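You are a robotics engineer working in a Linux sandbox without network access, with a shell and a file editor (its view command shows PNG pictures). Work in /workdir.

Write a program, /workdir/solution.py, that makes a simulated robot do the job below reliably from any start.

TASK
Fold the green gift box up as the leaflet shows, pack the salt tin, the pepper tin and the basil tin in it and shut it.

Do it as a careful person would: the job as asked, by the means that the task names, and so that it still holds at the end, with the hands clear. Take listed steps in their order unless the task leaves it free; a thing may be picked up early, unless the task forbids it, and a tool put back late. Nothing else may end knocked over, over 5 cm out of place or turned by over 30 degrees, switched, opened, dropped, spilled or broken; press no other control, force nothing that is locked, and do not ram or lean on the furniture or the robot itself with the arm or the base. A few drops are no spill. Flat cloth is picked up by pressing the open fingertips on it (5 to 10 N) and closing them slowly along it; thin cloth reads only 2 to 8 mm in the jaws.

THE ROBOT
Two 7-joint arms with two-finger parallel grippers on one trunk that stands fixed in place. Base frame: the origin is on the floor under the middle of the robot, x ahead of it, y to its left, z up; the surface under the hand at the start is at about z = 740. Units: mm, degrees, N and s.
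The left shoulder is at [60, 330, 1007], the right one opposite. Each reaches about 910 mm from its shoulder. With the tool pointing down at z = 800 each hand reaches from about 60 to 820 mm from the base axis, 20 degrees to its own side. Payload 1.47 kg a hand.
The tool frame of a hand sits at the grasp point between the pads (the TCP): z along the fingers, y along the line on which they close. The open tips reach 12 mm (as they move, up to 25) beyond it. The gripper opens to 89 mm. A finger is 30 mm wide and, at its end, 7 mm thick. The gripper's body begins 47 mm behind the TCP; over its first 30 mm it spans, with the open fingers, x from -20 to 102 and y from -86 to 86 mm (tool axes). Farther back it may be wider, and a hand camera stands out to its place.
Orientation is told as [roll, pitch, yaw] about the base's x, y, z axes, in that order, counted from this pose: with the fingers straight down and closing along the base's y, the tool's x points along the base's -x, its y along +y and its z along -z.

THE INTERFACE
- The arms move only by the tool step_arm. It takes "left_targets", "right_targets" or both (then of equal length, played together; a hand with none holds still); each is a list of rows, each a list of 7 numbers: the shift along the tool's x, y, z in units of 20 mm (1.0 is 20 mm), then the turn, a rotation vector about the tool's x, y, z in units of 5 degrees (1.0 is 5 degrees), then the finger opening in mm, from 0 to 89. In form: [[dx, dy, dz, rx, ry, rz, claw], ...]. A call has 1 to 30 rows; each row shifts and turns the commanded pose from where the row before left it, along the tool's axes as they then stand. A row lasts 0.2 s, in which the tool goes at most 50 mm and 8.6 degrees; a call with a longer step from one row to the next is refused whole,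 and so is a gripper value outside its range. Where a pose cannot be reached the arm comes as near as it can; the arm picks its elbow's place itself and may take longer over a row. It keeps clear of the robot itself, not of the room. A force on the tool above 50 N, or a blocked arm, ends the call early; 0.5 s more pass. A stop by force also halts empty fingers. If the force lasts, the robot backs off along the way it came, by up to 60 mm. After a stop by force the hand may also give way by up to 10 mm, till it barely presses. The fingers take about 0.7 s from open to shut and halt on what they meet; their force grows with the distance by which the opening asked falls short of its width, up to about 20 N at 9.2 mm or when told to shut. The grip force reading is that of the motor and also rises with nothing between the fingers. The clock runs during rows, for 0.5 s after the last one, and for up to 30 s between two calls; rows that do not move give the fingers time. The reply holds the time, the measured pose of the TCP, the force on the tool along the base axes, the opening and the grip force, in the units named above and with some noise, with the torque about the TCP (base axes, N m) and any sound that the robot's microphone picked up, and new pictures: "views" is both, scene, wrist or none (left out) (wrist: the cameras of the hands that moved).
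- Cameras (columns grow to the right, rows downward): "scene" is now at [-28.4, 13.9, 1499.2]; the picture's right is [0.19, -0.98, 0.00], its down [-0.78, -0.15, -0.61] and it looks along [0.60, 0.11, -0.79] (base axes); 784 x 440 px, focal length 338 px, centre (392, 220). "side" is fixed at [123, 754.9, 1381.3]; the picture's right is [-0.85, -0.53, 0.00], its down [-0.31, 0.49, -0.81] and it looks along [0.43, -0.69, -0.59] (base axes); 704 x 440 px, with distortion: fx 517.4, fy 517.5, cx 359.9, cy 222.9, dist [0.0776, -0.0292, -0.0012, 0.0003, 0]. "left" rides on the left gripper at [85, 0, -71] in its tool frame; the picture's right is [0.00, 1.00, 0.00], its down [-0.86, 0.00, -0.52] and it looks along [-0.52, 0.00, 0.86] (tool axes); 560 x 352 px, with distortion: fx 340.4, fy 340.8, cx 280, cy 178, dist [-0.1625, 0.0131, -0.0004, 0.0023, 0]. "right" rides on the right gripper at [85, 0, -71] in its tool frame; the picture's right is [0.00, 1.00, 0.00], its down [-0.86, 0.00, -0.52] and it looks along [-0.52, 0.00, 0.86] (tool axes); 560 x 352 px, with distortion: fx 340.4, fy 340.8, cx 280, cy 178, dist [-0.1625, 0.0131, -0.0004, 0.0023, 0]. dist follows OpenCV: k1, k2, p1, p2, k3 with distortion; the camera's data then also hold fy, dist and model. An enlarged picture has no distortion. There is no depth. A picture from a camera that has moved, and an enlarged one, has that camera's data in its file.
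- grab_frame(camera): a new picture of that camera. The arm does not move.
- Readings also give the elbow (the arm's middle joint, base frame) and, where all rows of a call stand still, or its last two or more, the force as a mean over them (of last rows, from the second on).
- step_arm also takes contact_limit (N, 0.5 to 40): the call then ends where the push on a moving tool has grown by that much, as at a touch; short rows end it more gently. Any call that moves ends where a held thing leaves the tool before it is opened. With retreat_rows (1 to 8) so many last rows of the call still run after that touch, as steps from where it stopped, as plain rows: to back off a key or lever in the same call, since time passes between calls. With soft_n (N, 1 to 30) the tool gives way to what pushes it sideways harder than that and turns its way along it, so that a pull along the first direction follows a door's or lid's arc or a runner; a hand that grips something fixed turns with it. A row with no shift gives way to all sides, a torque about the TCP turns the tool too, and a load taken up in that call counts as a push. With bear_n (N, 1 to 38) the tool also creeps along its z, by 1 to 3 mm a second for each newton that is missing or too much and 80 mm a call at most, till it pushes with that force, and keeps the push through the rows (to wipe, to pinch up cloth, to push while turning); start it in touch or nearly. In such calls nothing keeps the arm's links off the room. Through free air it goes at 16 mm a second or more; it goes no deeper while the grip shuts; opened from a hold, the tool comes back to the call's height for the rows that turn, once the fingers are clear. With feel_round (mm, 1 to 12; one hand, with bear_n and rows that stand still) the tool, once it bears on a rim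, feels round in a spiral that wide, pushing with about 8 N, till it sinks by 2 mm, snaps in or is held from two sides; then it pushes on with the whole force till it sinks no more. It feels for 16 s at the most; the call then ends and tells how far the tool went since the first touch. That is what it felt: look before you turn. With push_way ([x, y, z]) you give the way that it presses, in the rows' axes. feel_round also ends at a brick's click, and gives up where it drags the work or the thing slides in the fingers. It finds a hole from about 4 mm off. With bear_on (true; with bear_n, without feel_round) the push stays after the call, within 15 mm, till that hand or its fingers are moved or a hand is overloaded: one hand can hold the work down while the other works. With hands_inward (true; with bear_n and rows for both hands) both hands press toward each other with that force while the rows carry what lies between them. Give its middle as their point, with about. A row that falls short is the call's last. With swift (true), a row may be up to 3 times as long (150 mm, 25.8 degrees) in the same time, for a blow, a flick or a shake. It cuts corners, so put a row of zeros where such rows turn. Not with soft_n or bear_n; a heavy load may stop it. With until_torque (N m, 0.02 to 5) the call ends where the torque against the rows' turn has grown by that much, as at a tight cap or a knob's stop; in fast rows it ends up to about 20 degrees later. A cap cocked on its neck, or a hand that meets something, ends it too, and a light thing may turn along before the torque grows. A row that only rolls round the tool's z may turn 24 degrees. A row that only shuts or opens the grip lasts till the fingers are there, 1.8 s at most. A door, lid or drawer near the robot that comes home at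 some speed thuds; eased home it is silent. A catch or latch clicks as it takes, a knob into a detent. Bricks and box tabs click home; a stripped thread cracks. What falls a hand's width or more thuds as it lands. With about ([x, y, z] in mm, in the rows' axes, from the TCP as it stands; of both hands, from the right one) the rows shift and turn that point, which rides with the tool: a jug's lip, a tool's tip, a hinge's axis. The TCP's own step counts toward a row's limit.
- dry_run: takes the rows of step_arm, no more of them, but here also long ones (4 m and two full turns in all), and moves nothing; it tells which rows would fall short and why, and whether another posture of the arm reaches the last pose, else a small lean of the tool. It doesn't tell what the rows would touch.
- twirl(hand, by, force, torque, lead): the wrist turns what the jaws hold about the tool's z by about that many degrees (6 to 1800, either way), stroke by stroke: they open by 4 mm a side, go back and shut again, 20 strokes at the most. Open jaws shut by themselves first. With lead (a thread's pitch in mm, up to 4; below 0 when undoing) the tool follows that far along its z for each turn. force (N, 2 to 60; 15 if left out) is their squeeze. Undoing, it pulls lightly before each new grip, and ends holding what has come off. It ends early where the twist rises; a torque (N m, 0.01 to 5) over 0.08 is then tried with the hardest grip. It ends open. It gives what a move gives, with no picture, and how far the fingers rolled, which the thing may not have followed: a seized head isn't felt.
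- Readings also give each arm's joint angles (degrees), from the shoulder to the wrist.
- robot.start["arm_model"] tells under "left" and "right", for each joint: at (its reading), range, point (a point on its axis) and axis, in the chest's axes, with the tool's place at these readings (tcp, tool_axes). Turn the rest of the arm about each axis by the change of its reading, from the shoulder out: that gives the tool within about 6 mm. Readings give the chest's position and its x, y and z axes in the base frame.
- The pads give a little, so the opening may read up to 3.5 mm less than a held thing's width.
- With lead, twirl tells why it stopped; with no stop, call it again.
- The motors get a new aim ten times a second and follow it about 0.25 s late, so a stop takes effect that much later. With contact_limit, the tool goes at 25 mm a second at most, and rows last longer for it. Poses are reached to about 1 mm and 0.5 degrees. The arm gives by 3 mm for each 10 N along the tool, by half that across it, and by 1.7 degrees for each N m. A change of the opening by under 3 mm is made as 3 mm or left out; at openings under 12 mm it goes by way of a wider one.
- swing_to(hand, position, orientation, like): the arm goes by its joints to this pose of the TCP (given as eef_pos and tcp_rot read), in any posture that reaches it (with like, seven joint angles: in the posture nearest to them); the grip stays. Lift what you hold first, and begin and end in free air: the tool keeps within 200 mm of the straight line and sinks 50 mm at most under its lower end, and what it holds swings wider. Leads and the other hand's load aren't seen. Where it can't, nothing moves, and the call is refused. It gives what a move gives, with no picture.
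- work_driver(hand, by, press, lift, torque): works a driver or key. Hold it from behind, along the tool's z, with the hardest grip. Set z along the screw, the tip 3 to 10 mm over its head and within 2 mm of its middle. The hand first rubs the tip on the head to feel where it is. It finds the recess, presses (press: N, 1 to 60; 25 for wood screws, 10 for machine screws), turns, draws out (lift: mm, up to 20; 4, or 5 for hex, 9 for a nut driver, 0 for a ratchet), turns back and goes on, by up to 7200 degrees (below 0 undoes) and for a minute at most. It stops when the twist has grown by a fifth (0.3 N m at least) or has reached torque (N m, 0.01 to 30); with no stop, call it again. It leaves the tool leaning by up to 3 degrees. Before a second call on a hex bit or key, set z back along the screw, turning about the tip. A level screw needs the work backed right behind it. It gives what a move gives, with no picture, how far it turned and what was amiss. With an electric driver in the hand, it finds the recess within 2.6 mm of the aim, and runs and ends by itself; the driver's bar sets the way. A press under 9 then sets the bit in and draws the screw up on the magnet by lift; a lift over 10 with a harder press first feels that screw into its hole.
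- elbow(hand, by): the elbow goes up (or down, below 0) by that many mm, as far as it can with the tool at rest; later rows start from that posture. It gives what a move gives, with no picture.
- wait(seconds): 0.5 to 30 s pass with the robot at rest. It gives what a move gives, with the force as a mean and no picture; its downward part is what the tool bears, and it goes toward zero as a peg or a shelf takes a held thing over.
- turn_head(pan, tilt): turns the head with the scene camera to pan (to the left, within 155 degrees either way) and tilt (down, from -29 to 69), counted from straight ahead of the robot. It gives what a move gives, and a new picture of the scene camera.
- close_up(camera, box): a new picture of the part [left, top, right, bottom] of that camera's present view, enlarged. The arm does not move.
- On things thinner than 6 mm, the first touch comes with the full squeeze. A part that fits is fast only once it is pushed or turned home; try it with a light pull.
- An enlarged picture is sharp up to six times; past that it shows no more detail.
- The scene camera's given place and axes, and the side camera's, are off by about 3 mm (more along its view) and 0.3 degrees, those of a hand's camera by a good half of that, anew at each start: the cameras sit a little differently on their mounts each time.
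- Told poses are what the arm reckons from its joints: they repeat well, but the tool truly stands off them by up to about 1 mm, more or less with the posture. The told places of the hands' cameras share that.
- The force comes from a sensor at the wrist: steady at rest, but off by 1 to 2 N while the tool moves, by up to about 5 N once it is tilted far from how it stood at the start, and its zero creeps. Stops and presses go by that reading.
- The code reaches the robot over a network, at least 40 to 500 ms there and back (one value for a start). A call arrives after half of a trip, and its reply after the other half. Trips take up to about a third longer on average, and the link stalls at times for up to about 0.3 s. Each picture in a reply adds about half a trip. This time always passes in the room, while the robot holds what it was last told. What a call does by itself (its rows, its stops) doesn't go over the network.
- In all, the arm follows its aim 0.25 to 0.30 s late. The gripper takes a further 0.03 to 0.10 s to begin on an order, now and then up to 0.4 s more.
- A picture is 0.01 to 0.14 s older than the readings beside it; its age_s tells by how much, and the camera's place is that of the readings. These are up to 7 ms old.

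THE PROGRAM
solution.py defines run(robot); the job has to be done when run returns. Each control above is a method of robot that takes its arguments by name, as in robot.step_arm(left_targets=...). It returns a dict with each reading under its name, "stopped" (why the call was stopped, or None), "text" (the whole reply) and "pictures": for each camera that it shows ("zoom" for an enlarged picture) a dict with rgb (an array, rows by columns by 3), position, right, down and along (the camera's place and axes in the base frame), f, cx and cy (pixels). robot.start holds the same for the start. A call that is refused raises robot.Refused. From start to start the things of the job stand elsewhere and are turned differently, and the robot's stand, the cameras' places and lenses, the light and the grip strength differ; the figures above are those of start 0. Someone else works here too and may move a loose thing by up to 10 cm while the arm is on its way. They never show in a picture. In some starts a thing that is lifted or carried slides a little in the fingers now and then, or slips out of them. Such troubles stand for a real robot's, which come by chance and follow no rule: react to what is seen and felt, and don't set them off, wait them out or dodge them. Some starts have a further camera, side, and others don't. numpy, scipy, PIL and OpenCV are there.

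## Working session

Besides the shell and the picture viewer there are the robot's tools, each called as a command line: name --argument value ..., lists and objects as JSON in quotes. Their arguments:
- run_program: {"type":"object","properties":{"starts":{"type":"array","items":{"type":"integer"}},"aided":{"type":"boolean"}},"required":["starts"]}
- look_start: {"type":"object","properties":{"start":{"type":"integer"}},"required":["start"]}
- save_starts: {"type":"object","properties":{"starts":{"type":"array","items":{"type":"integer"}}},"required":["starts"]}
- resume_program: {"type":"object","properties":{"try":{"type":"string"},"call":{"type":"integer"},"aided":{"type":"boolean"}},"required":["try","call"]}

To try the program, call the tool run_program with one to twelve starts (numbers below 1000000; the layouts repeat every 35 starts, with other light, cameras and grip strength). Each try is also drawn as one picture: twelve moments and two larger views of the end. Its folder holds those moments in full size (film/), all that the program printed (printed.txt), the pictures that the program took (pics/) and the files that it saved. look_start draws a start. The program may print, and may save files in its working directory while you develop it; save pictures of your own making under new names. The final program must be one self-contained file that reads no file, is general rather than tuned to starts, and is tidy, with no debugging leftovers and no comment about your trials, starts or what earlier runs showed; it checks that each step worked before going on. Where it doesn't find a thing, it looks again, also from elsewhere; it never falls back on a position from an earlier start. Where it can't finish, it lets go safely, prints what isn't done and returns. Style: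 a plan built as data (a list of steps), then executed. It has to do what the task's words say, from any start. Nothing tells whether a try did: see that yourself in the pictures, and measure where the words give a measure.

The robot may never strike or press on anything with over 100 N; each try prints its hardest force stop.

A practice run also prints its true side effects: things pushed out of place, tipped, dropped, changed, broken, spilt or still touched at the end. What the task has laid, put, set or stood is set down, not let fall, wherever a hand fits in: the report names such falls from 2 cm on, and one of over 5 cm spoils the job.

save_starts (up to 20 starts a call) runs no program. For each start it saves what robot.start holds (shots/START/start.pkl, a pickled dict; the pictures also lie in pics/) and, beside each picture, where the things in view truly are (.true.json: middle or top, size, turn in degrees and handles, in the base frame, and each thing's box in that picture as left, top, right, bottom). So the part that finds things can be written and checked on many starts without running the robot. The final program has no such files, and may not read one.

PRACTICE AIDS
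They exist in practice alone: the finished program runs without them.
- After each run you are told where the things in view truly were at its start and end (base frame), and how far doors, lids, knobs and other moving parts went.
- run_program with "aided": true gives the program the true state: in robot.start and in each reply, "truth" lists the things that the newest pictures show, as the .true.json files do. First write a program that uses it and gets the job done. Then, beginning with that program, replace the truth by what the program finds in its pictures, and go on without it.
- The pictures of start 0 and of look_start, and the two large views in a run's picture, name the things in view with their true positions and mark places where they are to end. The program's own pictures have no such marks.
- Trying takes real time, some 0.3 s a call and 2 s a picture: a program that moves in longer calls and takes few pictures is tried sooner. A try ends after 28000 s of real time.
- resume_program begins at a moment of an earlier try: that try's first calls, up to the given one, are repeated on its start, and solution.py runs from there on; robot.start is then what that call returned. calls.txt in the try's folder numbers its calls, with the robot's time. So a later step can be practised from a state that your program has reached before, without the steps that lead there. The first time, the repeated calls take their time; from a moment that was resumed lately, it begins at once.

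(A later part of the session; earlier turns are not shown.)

```bash
cd /workdir; cat src/f_fold.py src/h_plan.py; cat dev/hook.py
```

```text
# ---------------------------------------------------------------- front wall, back wall and ears

def fold_front(job):
    """Gets a fingertip under the jutting front wall and bends it over while the floor is held."""
    arms, holder, side = job.arms, job.side(LEFT), job.side(RIGHT)

    def pose_at(angle):
        along, inward = vec(0, -cos(angle), sin(angle)), vec(0, sin(angle), cos(angle))
        if angle < 56:
            edge = vec(35, -54, CARD / 2) + along * 62.5 - inward * CARD / 2
            return side.pose(edge + 24 * vec(0, sin(25), -cos(25)), side.lean(90, 12, -25),
                             facing=(0, cos(25), sin(25)))
        tip = vec(35, -54, CARD / 2) + along * np.interp(angle, (55, 90), (40, 50)) - inward * CARD / 2
        return side.pose(tip, side.lean(90, 12, np.interp(angle, (55, 110), (-35, -17))), facing=Y)

    start = max(0, job.angles["front"] - 20) if job.angles["front"] > 45 else 0
    arms.hold_down(LEFT, holder.pose((15, 25, CARD), holder.lean(90, 20, 25), facing=-Z), 22, 120)
    arms.approach(RIGHT, pose_at(start).moved(side.way(0, -18, -9)), 60)
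    arms.move(RIGHT, pose_at(start).moved(-Z * 9), step=10)
    arms.bend(RIGHT, pose_at, start, job.top_angle("front", 155, 88), 60)
    arms.rest(RIGHT)
    arms.shift(LEFT, Z * 25, step=6)


def front_grip(side, wall=90, out=30):
    """The grip on the front wall, from above and leant out to the hand's side."""
    up = vec(0, -cos(wall), sin(wall))
    return side.pose(vec(38, -54, CARD / 2) + up * 33, side.tool(-up * cos(out) - X * sin(out), -X))


def hold_front(job, hand, goal=None, out=30):
    """Takes the front wall, sets it upright and slides the box by it to a place."""
    arms = job.arms
    arms.take(hand, front_grip(job.side(hand), job.angles["front"], out), 40, 55, 140)
    job.place = goal or job.table.work
    arms.move(hand, front_grip(job.side(hand), 90, out).moved(Z), front_grip(job.side(hand), 90, out), step=15)
    arms.check_hold(hand, ONE_CARD)


def centre_box(job):
    """Brings the box back to its place if it has been moved."""
    if apart(job.place, job.table.work) > 25 or abs(wrap(job.place.yaw)) > 8:
        hand = nearer_hand(job.place)
        hold_front(job, hand, out=0)
        job.arms.release(hand, 30, 70)
        job.arms.rest(hand)
        job.look()


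def lid_hinge(wall, pull=0):
    """Where the lid's crease is, as (v, z), with the back wall at an angle."""
    return vec(54 + 63 * cos(wall) - pull, CARD / 2 + 63 * sin(wall))


def wing_grip(side, hinge, slope, skew):
    """The grip on a flat lid wing from the side, skewed toward the lid's top; the lid rises at slope."""
    along = vec(0, cos(slope), sin(slope))
    return side.pose(vec(88, *hinge) + along * 55, side.tool(-X * cos(skew) - along * sin(skew), along))


def upright_grip(side, wall, lid, skew=30):
    return wing_grip(side, lid_hinge(wall), wall + lid, skew)


def hold_wing(job, hand):
    job.arms.take(hand, upright_grip(job.side(hand), job.angles["back"], job.angles["lid"]), 85, 87, 230)


def lift_back(job):
    """Rolls the box so that a wing comes off the table, takes it, and draws the back wall up."""
    arms, wall, lid = job.arms, job.angles["back"], job.angles["lid"]
    most = min(28, 28 - wall / 2)
    hold_front(job, LEFT, job.table.flat, out=0)

    def side(hand, roll):
        return Side(hand, rolled(job.place, LEFT, min(roll, most), 135))

    grip = upright_grip(side(RIGHT, most), wall, lid, 0)
    arms.approach(RIGHT, grip.backed(87).opened(60), 200)
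    arms.call("elbow", hand=RIGHT, by=100)
    arms.move(LEFT, *[front_grip(side(LEFT, roll), out=0) for roll in span(4, most, 4)])
    arms.check_hold(LEFT, ONE_CARD)
    arms.slide_on(RIGHT, grip)
    way = [(28 - 22 * t, vec(-54 + 171 * cos(16.4 * t), CARD / 2 + 171 * sin(16.4 * t)), 28 * t)
           for t in np.linspace(0.15, 1, 7)]
    way += [(6, vec(v, 49.6), slope) for v, slope in ((104, 31), (98, 36), (94, 44), (91, 52))]
    way += [(max(0, 18.5 - angle / 4), lid_hinge(angle, 2.5) + (0, 1), angle + 8) for angle in range(56, 93, 6)]
    way = [row for row in way if row[2] >= wall + lid]
    arms.play({LEFT: [front_grip(side(LEFT, roll), out=0) for roll, _, _ in way],
               RIGHT: [wing_grip(side(RIGHT, roll), hinge, slope, 0) for roll, hinge, slope in way]}, step=15)
    arms.check_hold(RIGHT, ONE_CARD)
    arms.grip(RIGHT, 13)
    arms.move(RIGHT, upright_grip(job.side(RIGHT), 92, 8).opened(13))
    arms.grip(RIGHT, 0)
    arms.check_hold(RIGHT, ONE_CARD)
    arms.release(LEFT, 30, 50)
    arms.shift(LEFT, job.side(LEFT).way(200, -60, 40))
    job.angles.update(back=92, lid=8)


def fold_back(job):
    """Bends the back wall over by the lid's wing, the elbow low so that the wrist can roll that far."""
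    arms = job.arms
    if job.angles["back"] < 40:
        lift_back(job)
    else:
        centre_box(job)
        hold_wing(job, RIGHT)
    side, start, lid = job.side(RIGHT), job.angles["back"], job.angles["lid"]
    arms.set_elbow(RIGHT, 410)
    arms.bend(RIGHT, lambda wall: upright_grip(side, wall, np.interp(wall, (start, 140), (lid, 4))),
              start, min(job.top_angle("back", 142, 80), 150), 90, dwell=20)
    arms.check_hold(RIGHT, ONE_CARD)
    arms.release(RIGHT, 70, 87)


def fold_ear(job, hand, wall, first_top):
    """Sweeps an ear inward with the shut fingers; the back one is reached from under the wing."""
    arms, side, name = job.arms, job.side(hand), f"{hand} {wall} ear"
    toward, stand = (1, job.angles["back"]) if wall == "back" else (-1, 90)
    up, inward = vec(0, toward * cos(stand), sin(stand)), vec(0, -toward * sin(stand), cos(stand))

    def pose_at(angle):
        along, facing = X * cos(angle) + inward * sin(angle), inward * cos(angle) - X * sin(angle)
        u, v, _ = vec(85, toward * 54, 0) + up * 20 + along * 36 - facing * CARD / 2
        axes = (side.lean(30, np.interp(angle, (20, 50), (50, 35)), -22) if wall == "back"
                else side.lean(90, 8, np.interp(angle, (0, 90, 130), (-12, 0, 8))))
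        return side.pose((u, v, 20), axes, facing=facing)

    start, aside = (-25, side.way(60, 0, 30)) if wall == "back" else (-48, 0)
    arms.approach(hand, pose_at(start).moved(aside), 170)
    arms.bend(hand, pose_at, start, job.top_angle(name, first_top, 88), 70)
    arms.shift(hand, side.way(30, 0, 0))
    arms.shift(hand, side.way(50, 0, 90))


EAR_RANGE = (78, 100)


def fold_ears(job, hand):
    hold_front(job, OTHER[hand])
    for wall, first_top in (("back", 156), ("front", 148)):
        if job.angles[f"{hand} {wall} ear"] < EAR_RANGE[0]:
            fold_ear(job, hand, wall, first_top)
    job.arms.rest(hand)
    job.arms.release(OTHER[hand], 30, 75)


# ---------------------------------------------------------------- the double side walls

SIDE_HINGE = vec(88.3, 0, CARD / 2)


def side_finger(side, point, facing, lean, gap, back=0):
    """The upper finger's leading edge at a point, the hand leant outward and toward the robot."""
    upper, shaft = vec(-cos(lean), 0, sin(lean)), vec(sin(lean), 0, cos(lean))
    tip = point - upper * (gap / 2 + 6.5 * (upper @ facing > 0)) + shaft * 16 * sin(back) + Y * (4 + 0.7 * back)
    return side.pose(tip, side.lean(0, lean) @ turn_about(Y, -back), gap)


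def lifting(side, angle):
    """Shut fingers under the far end of the whole side, which stands at an angle."""
    along, inward = vec(cos(angle), 0, sin(angle)), vec(-sin(angle), 0, cos(angle))
    end = SIDE_HINGE + along * 131 - inward * CARD / 2
    tip = end - 27 * (vec(sin(45), 0, cos(45)) if angle < 45 else along)
    return side_finger(side, tip, inward, np.interp(angle, (45, 80), (45, 60)), 0)


def curling(side, angle):
    """One finger keeps the outer wall upright while the other turns the inner wall in by angle."""
    top = np.interp(angle, (0, 80), (0, 66))
    along, inward = vec(-sin(angle), 0, cos(angle)), vec(-cos(angle), 0, -sin(angle))
    tip = (SIDE_HINGE + Z * 63 + vec(-sin(top), 0, cos(top)) * 6.9
           + along * np.interp(angle, (90, 170), (36, 46)) - inward * CARD / 2)
    lean = min(60, 90 - angle / 2)
    gap = (89.6 - tip[0]) / cos(lean) if angle >= 60 else 70
    return side_finger(side, tip, inward, lean, gap, np.interp(angle, (10, 80), (0, 30)))


def straddling(side, u):
    """Wide open fingers about a creased side that has sprung back, the lower one at u."""
    return side_finger(side, vec(u - 62.2, 0, 100), -Z, 45, 88, 30)


def wall_grip(side, gap=0, height=22):
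    return side.pose((85, 25, height), side.lean(0, 0, -30), gap)


def hold_wall(job, hand):
    job.arms.take(hand, wall_grip(job.side(hand)), 30, 75, 200, DOUBLE_WALL)


def raise_side(job, hand, held_at):
    """Stands a side up. To get under a flat one, the other hand, holding at held_at, tilts the box."""
    arms, side, holder = job.arms, job.side(hand), OTHER[hand]
    if job.angles[f"{hand} outer"] > 35:
        arms.approach(hand, straddling(side, 140).moved(side.way(40, 0, 40)), 200)
        arms.move(hand, straddling(side, 140), straddling(side, 90), curling(side, 100), step=15)
        return
    start = min(max(15, job.angles[f"{hand} outer"] - 10), 20)
    arms.approach(hand, lifting(side, start).moved(side.way(25, 0, 8)), 140)
    arms.move(holder, *[held_at(Side(holder, rolled(job.place, holder, roll, 89))) for roll in (3, 6, 9, 11)])
    arms.move(hand, lifting(side, start), step=15)
    arms.move(holder, *[held_at(Side(holder, rolled(job.place, holder, roll, 89))) for roll in (8, 4, 0)])
    arms.move(hand, *[lifting(side, angle) for angle in span(20, 90, 5)])
    arms.move(hand, *[curling(side, angle) for angle in (0, 0, *span(0, 100, 10))], step=10)


def curl(job, hand, start, end):
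    job.arms.move(hand, *[curling(job.side(hand), angle) for angle in span(start, end, 8)], step=10)


def leave_sprung(job, hand):
    side = job.side(hand)
    job.arms.move(hand, straddling(side, 90), straddling(side, 140), step=20)
    job.arms.shift(hand, side.way(50, 0, 60))


def crease_side(job, hand):
    """Creases a side's three folds, so that it stays up and can be taken again from above."""
    hold_front(job, OTHER[hand])
    raise_side(job, hand, front_grip)
    curl(job, hand, 100, 168)
    job.arms.wait(3)
    curl(job, hand, 168, 100)
    leave_sprung(job, hand)
    job.angles.update({f"{hand} outer": 50, f"{hand} top": 50, f"{hand} inner": 45})
    job.arms.rest(hand)
    job.arms.release(OTHER[hand], 30, 75)


def press_home(job, hand):
    """Curls the inner wall in and presses the double wall down till both its tabs have clicked.

    The palm sets the tabs on the floor, a squeeze slides them to their slots, and as the fingers
    loosen again the whole push goes into them.
    """
    arms, side = job.arms, job.side(hand)
    for push in (30, 34, 37):
        wanted = arms.clicks + 2
        curl(job, hand, 100, 172)
        arms.move(hand, *[wall_grip(side, 14, 25)] * 2, step=4)
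        for force, gap, rows in ((15, 14, 8), (4, 14, 3), (4, 4, 4), (push, 4, 5), (push, 14, 7)):
            arms.press(hand, force, gap, rows)
        arms.move(hand, wall_grip(side, 14), step=4)
        if arms.clicks >= wanted:
            break
        curl(job, hand, 172, 100)
    else:
        leave_sprung(job, hand)
        raise Trouble(f"the {hand} wall's tabs did not click")
    arms.release(hand, 26, 100)
    home = ["front", "back"] + [name for name in PANELS if name.startswith(hand) and "wing" not in name]
    job.angles.update(dict.fromkeys(home, 90))
    job.loose -= set(home)
    job.latched.add(hand)


def latch_first_side(job, hand):
    """Creases a side and latches it while the other hand holds a wing.

    The back wall leans out at first, so that its ear stands up and makes the inner crease take
    most of the bend; then it is set upright, and the side closes over the ear.
    """
    arms, holder = job.arms, OTHER[hand]
    centre_box(job)
    hold_wing(job, holder)
    wall, lid = min(job.angles["back"], 76), job.angles["lid"]
    arms.move(holder, upright_grip(job.side(holder), wall, lid), step=8)
    raise_side(job, hand, lambda side: upright_grip(side, wall, lid))
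    curl(job, hand, 100, 165)
    curl(job, hand, 165, 100)
    arms.move(holder, upright_grip(job.side(holder), 91, 2), step=5)
    arms.check_hold(holder, ONE_CARD)
    press_home(job, hand)
    arms.rest(hand)
    arms.release(holder, 70, 87)


def latch_second_side(job, hand):
    centre_box(job)
    hold_wall(job, OTHER[hand])
    raise_side(job, hand, wall_grip)
    press_home(job, hand)
    job.arms.rest(hand)
    job.arms.release(OTHER[hand], 26, 100)


def bend_lid_back(job, hand):
    """Bends the lid back, out of the way of the hands."""
    arms = job.arms
    centre_box(job)
    side = job.side(hand)
    hold_wall(job, OTHER[hand])
    hold_wing(job, hand)
    top = job.top_angle("lid", -40, -16)
    arms.bend(hand, lambda lid: upright_grip(side, 90, lid), job.angles["lid"], top, -16, dwell=3)
    arms.release(hand, 60, 87)
    arms.rest(hand)
    arms.release(OTHER[hand], 26, 100)


# ---------------------------------------------------------------- the plan

Step = namedtuple("Step", "name action check arguments before_retry", defaults=[(), ()])
TRIES = 5


def stands(ranges):
    """A check that looks whether each named crease stands within its (low, high) angles."""
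    def check(job, *_):
        job.look(ranges)
        return all(low <= job.angles[name] <= high for name, (low, high) in ranges.items())
    return check


def ears_stand(job, hand):
    return stands({f"{hand} {wall} ear": EAR_RANGE for wall in ("front", "back")})(job)


def side_creased(job, hand):
    job.look([f"{hand} {part}" for part in ("outer", "top", "inner")])
    return job.angles[f"{hand} outer"] > 35


def side_latched(job, hand):
    if hand in job.latched:
        job.look(["lid"])
    else:
        side_creased(job, hand)
    return hand in job.latched


def packing(tin, slot):
    return Step(f"pack the {tin} tin", pack_tin, tin_packed, (tin, slot))


def sliding(tin, slot, slant=29):
    return Step(f"slide the {tin} tin to {slot} mm from the middle", slide_tin, tin_slid, (tin, slot, slant))


GATHER = [sliding("basil", 0), sliding("pepper", 41), sliding("salt", -41)]
REOPEN = Step("open the lid again", open_lid, stands({"lid": (-45, 0)}), (RIGHT,))
PLAN = [
    Step("find the blank and the tins", survey, lambda job: len(job.tins) == len(TINS)),
    Step("move tins out of the way", make_room, room_made),
    Step("turn the blank square", shift_blank, blank_placed, ("flat",)),
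    Step("check the head camera against the hands'", calibrate, lambda job: job.calibrated),
    Step("pull the blank to the edge", shift_blank, blank_placed, ("edge",)),
    Step("fold the front wall up", fold_front, stands({"front": (76, 105)})),
    Step("fold the back wall up", fold_back, stands({"back": (72, 100), "lid": (-45, 45)})),
    Step("fold the left ears in", fold_ears, ears_stand, (LEFT,)),
    Step("fold the right ears in", fold_ears, ears_stand, (RIGHT,)),
    Step("fold the right side up", crease_side, side_creased, (RIGHT,)),
    Step("fold the left side up and latch it", latch_first_side, side_latched, (LEFT,)),
    Step("open the lid wide", bend_lid_back, stands({"lid": (-30, -8)}), (RIGHT,)),
    Step("latch the right side", latch_second_side, side_latched, (RIGHT,)),
    Step("fold the lid's right wing", fold_wing, stands({"right wing": (85, 110)}), (RIGHT,)),
    Step("fold the lid's left wing", fold_wing, stands({"left wing": (85, 110)}), (LEFT,)),
    Step("fold the tuck flap", fold_tuck, stands({"tuck": (50, 90), "lid": (-45, 0)}), (RIGHT,)),
    packing("salt", -25),
    sliding("salt", -55, slant=8),
    packing("pepper", 25),
    sliding("pepper", 55, slant=8),
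    packing("basil", 0),
    *GATHER,
    Step("shut the lid", shut_lid, stands({"lid": (86, 100), "tuck": (-10, 90)}), (LEFT,), (REOPEN, *GATHER)),
]


def let_go(arms):
    """Sets down or lets go of whatever is held, and draws the hands back along their fingers."""
    for hand in HANDS:
        arms.aim[hand] = aim = arms.measured(hand, arms.aim[hand].gap)
        holding = arms.gap(hand) > aim.gap + ONE_CARD[0]
        if holding and arms.gap(hand) > ONE_TIN[0]:
            arms.shift(hand, Z * (TABLE_Z + 20 - aim.point[2]), contact_limit=3, loose=True)
        if holding:
            arms.grip(hand, arms.opening[hand])
    for hand in HANDS:
        if arms.aim[hand].point[2] < TABLE_Z + 260:
            arms.move(hand, arms.aim[hand].backed(85), step=15, loose=True)


def worked(job, step):
    """Takes the hands clear and checks a step; None where that cannot be seen."""
    for _ in range(2):
        try:
            job.arms.rest(*HANDS)
            return step.check(job, *step.arguments)
        except Trouble as trouble:
            print(f"Could not check '{step.name}': {trouble}")
    return None


def carry_out(job, step):
    """Does a step, and again from what is then seen, till its check holds."""
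    for attempt in range(TRIES):
        if attempt and not all(carry_out(job, repair) for repair in step.before_retry):
            break
        try:
            step.action(job, *step.arguments)
        except Trouble as trouble:
            print(f"Trouble in '{step.name}': {trouble}")
            with contextlib.suppress(Trouble):
                let_go(job.arms)
        outcome = worked(job, step)
        if outcome is None or outcome:
            return bool(outcome)
    return False


def run(robot):
    job = Job(robot)
    for number, step in enumerate(PLAN):
        if not carry_out(job, step):
            print("Not done: " + "; ".join(left.name for left in PLAN[number:]))
            return
    print("The box is folded, packed and shut.")


# ================================================================ DEV HOOK (never in the final program)
import pickle, time, traceback
FIRST, LAST = globals().get("FIRST", 0), globals().get("LAST", 99)
TRUE_NAMES = {"front": "front wall", "back": "back wall", "lid": "lid", "tuck": "tuck flap"}
for _s in HANDS:
    TRUE_NAMES.update({f"{_s} front ear": f"{_s} front ear", f"{_s} back ear": f"{_s} back ear", f"{_s} outer": f"{_s} outer wall",
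                       f"{_s} top": f"{_s} wall top", f"{_s} inner": f"{_s} inner wall", f"{_s} wing": f"{_s} lid wing"})
SHORT = {n: "".join(w[0] for w in n.split()) if " " in n else n[:2] for n in TRUE_NAMES}
SHORT["lid"] = "LID"
LOG = open("trace.txt", "w")
TRUTH, FRESH, COUNT = {}, set(), [0]
def log(*a): print(*a, file=LOG, flush=True)
def note(rep):
    if rep.get("truth"):
        FRESH.clear()
    for t in rep.get("truth") or []:
        n = t["name"].replace("green gift box ", "").replace("green gift box", "box"); TRUTH[n] = t; FRESH.add(n)
def true_place():
    t = TRUTH.get("box"); return t and Place(*t["centre"][:2], wrap(t["yaw"] + 90))
def true_angles(): return {n: TRUTH[k]["now"] for n, k in TRUE_NAMES.items() if k in TRUTH and "now" in TRUTH[k]}
def r1(v): return np.round(np.array(v, float), 1).tolist()
_call = Arms.call
def call(self, control, **k):
    COUNT[0] += 1
    if COUNT[0] > globals().get("MAX_CALLS", 1100) or (self.reading.get("time_s") or 0) > 2000: raise SystemExit("dev limit")
    try: rep = _call(self, control, **k)
    except Trouble as e:
        log(f"  [{COUNT[0]}] {control} REFUSED {e}"); raise
    note(rep)
    st = [f.name for f in traceback.extract_stack()[:-1] if f.name not in ("call", "play", "move", "run", "carry_out", "worked", "<module>", "shift", "_run_code", "_run_module_as_main")][-2:]
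    hs = [h for h in HANDS if f"{h}_targets" in k or k.get("hand") == h]
    ex = [l[max(0, l.find("(row")):][:110] for l in rep["text"].split("\n") if "short" in l or "heard" in l]
    if control in ("step_arm", "swing_to", "wait", "elbow"):
        ta = true_angles()
        log(f"  [{COUNT[0]}] t={rep.get('time_s')} {'/'.join(st)} " + " ".join(
            f"{h[0].upper()} p={np.round(rep[h+'_eef_pos']).astype(int).tolist()} F={np.round(rep[h+'_wrist_force']).astype(int).tolist()} g={rep[h+'_finger_gap']}" + (f" q={np.round(rep[h+'_joint angles']).astype(int).tolist()}" if hs else "") for h in (hs or HANDS)),
            (rep["stopped"] or "")[:60], *ex, "|", " ".join(f"{SHORT[n]}={a:.{int(n[-3:] in ('top', 'ner', 'ter'))}f}" for n, a in ta.items() if abs(a) > 1.5 and TRUE_NAMES[n] in FRESH),
            ("@%d,%d,%d" % true_place() + ("^%d/%d" % (TRUTH["box"]["centre"][2] - 741, TRUTH["box"]["tilt"]) if TRUTH["box"]["tilt"] or TRUTH["box"]["centre"][2] > 741 else "")) if "box" in FRESH else "")
    else: log(f"  [{COUNT[0]}] {control}", *ex)
    return rep
Arms.call = call
_look = Job.look
LOOKS = []
def look(self, moved=()):
    t0 = time.process_time(); before = (self.place and tuple(self.place), dict(self.angles), set(self.loose))
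    try: _look(self, moved)
    finally:
        tp, ta = true_place(), true_angles()
        LOOKS.append(dict(call=COUNT[0], before=before, moved=list(moved), place=tuple(self.place), angles=dict(self.angles), tp=tp and tuple(tp), ta=ta,
                          err=self.head_error, fresh=set(FRESH)))
        pickle.dump(LOOKS, open("looks.pkl", "wb"))
        log(f"LOOK [{COUNT[0]}] {r1(self.place)} err={tp and r1([self.place.x-tp.x, self.place.y-tp.y, wrap(self.place.yaw-tp.yaw)])}",
            " ".join(f"{SHORT[n]}={self.angles[n]:.0f}/{ta.get(n, np.nan):.0f}{'' if TRUE_NAMES[n] in FRESH else '?'}" for n in TRUE_NAMES if n in self.loose), f"{time.process_time()-t0:.1f}s",
            *([r1(tp.local(TRUTH[t + " tin"]["centre"])[:2]) + [round(wrap(TRUTH[t + " tin"]["yaw"] - tp.yaw, 180))] + ([TRUTH[t + " tin"]["tilt"], TRUTH[t + " tin"]["centre"][2] - 740] if TRUTH[t + " tin"]["tilt"] or TRUTH[t + " tin"]["centre"][2] > 753 else []) for t in TINS] if "tuck" in self.loose else []))
Job.look = look
_fit_tin = fit_tin
def fit_tin(view, tin, near, floor=0.0):
    p = _fit_tin(view, tin, near, floor); t = TRUTH.get(tin + " tin")
    log(f"TIN {tin} {p and r1(p)} err={p and t and r1([p.x-t['centre'][0], p.y-t['centre'][1], wrap(p.yaw-t['yaw'],180)])}")
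    return p
_look_inside = look_inside
def look_inside(job, tins):
    _look_inside(job, tins); tp = true_place()
    log("INSIDE", *[f"{t}={np.round(c).astype(int).tolist()}/{r1(tp.local(TRUTH[t + ' tin']['centre']))}y{wrap(TRUTH[t + ' tin']['yaw'] - tp.yaw, 180):.0f}t{TRUTH[t + ' tin']['tilt']}" for t, c in job.packed.items()])
def run(robot):
    note(robot.start); job = Job(robot)
    if FIRST:
        state = pickle.loads(STATE); job.__dict__.update(state)
        job.table, job.place = Table(*job.table), Place(*job.place); job.tins = {k: v and Place(*v) for k, v in job.tins.items()}
        job.head = View(job.arms.call("grab_frame", camera="scene")["pictures"]["scene"])
        COUNT[0] += OFFSET; job.packed = job.packed if isinstance(job.packed, dict) else {}
        if "experiment" in globals(): return experiment(job)
    states = {}
    for number, step in enumerate(PLAN):
        if not FIRST <= number <= LAST + 1: continue
        st = {k: v for k, v in job.__dict__.items() if k not in ("arms", "head")}
        st.update(table=job.table and tuple(job.table), place=job.place and tuple(job.place), tins={k: v and tuple(v) for k, v in job.tins.items()})
        states[number] = (COUNT[0], pickle.dumps(st)); pickle.dump(states, open("states.pkl", "wb"))
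        if number > LAST: break
        log(f"STEP {number} {step.name} (call {COUNT[0]}) table={job.table and r1(job.table)}")
        if not carry_out(job, step):
            print("Not done:", number, step.name); log("FAILED"); return
    tp = true_place(); log("TINS", [r1(tp.local(TRUTH[t + " tin"]["centre"])) for t in TINS], {SHORT[k]: round(v) for k, v in true_angles().items()})
    log("END", COUNT[0]); print("ok", COUNT[0])
```

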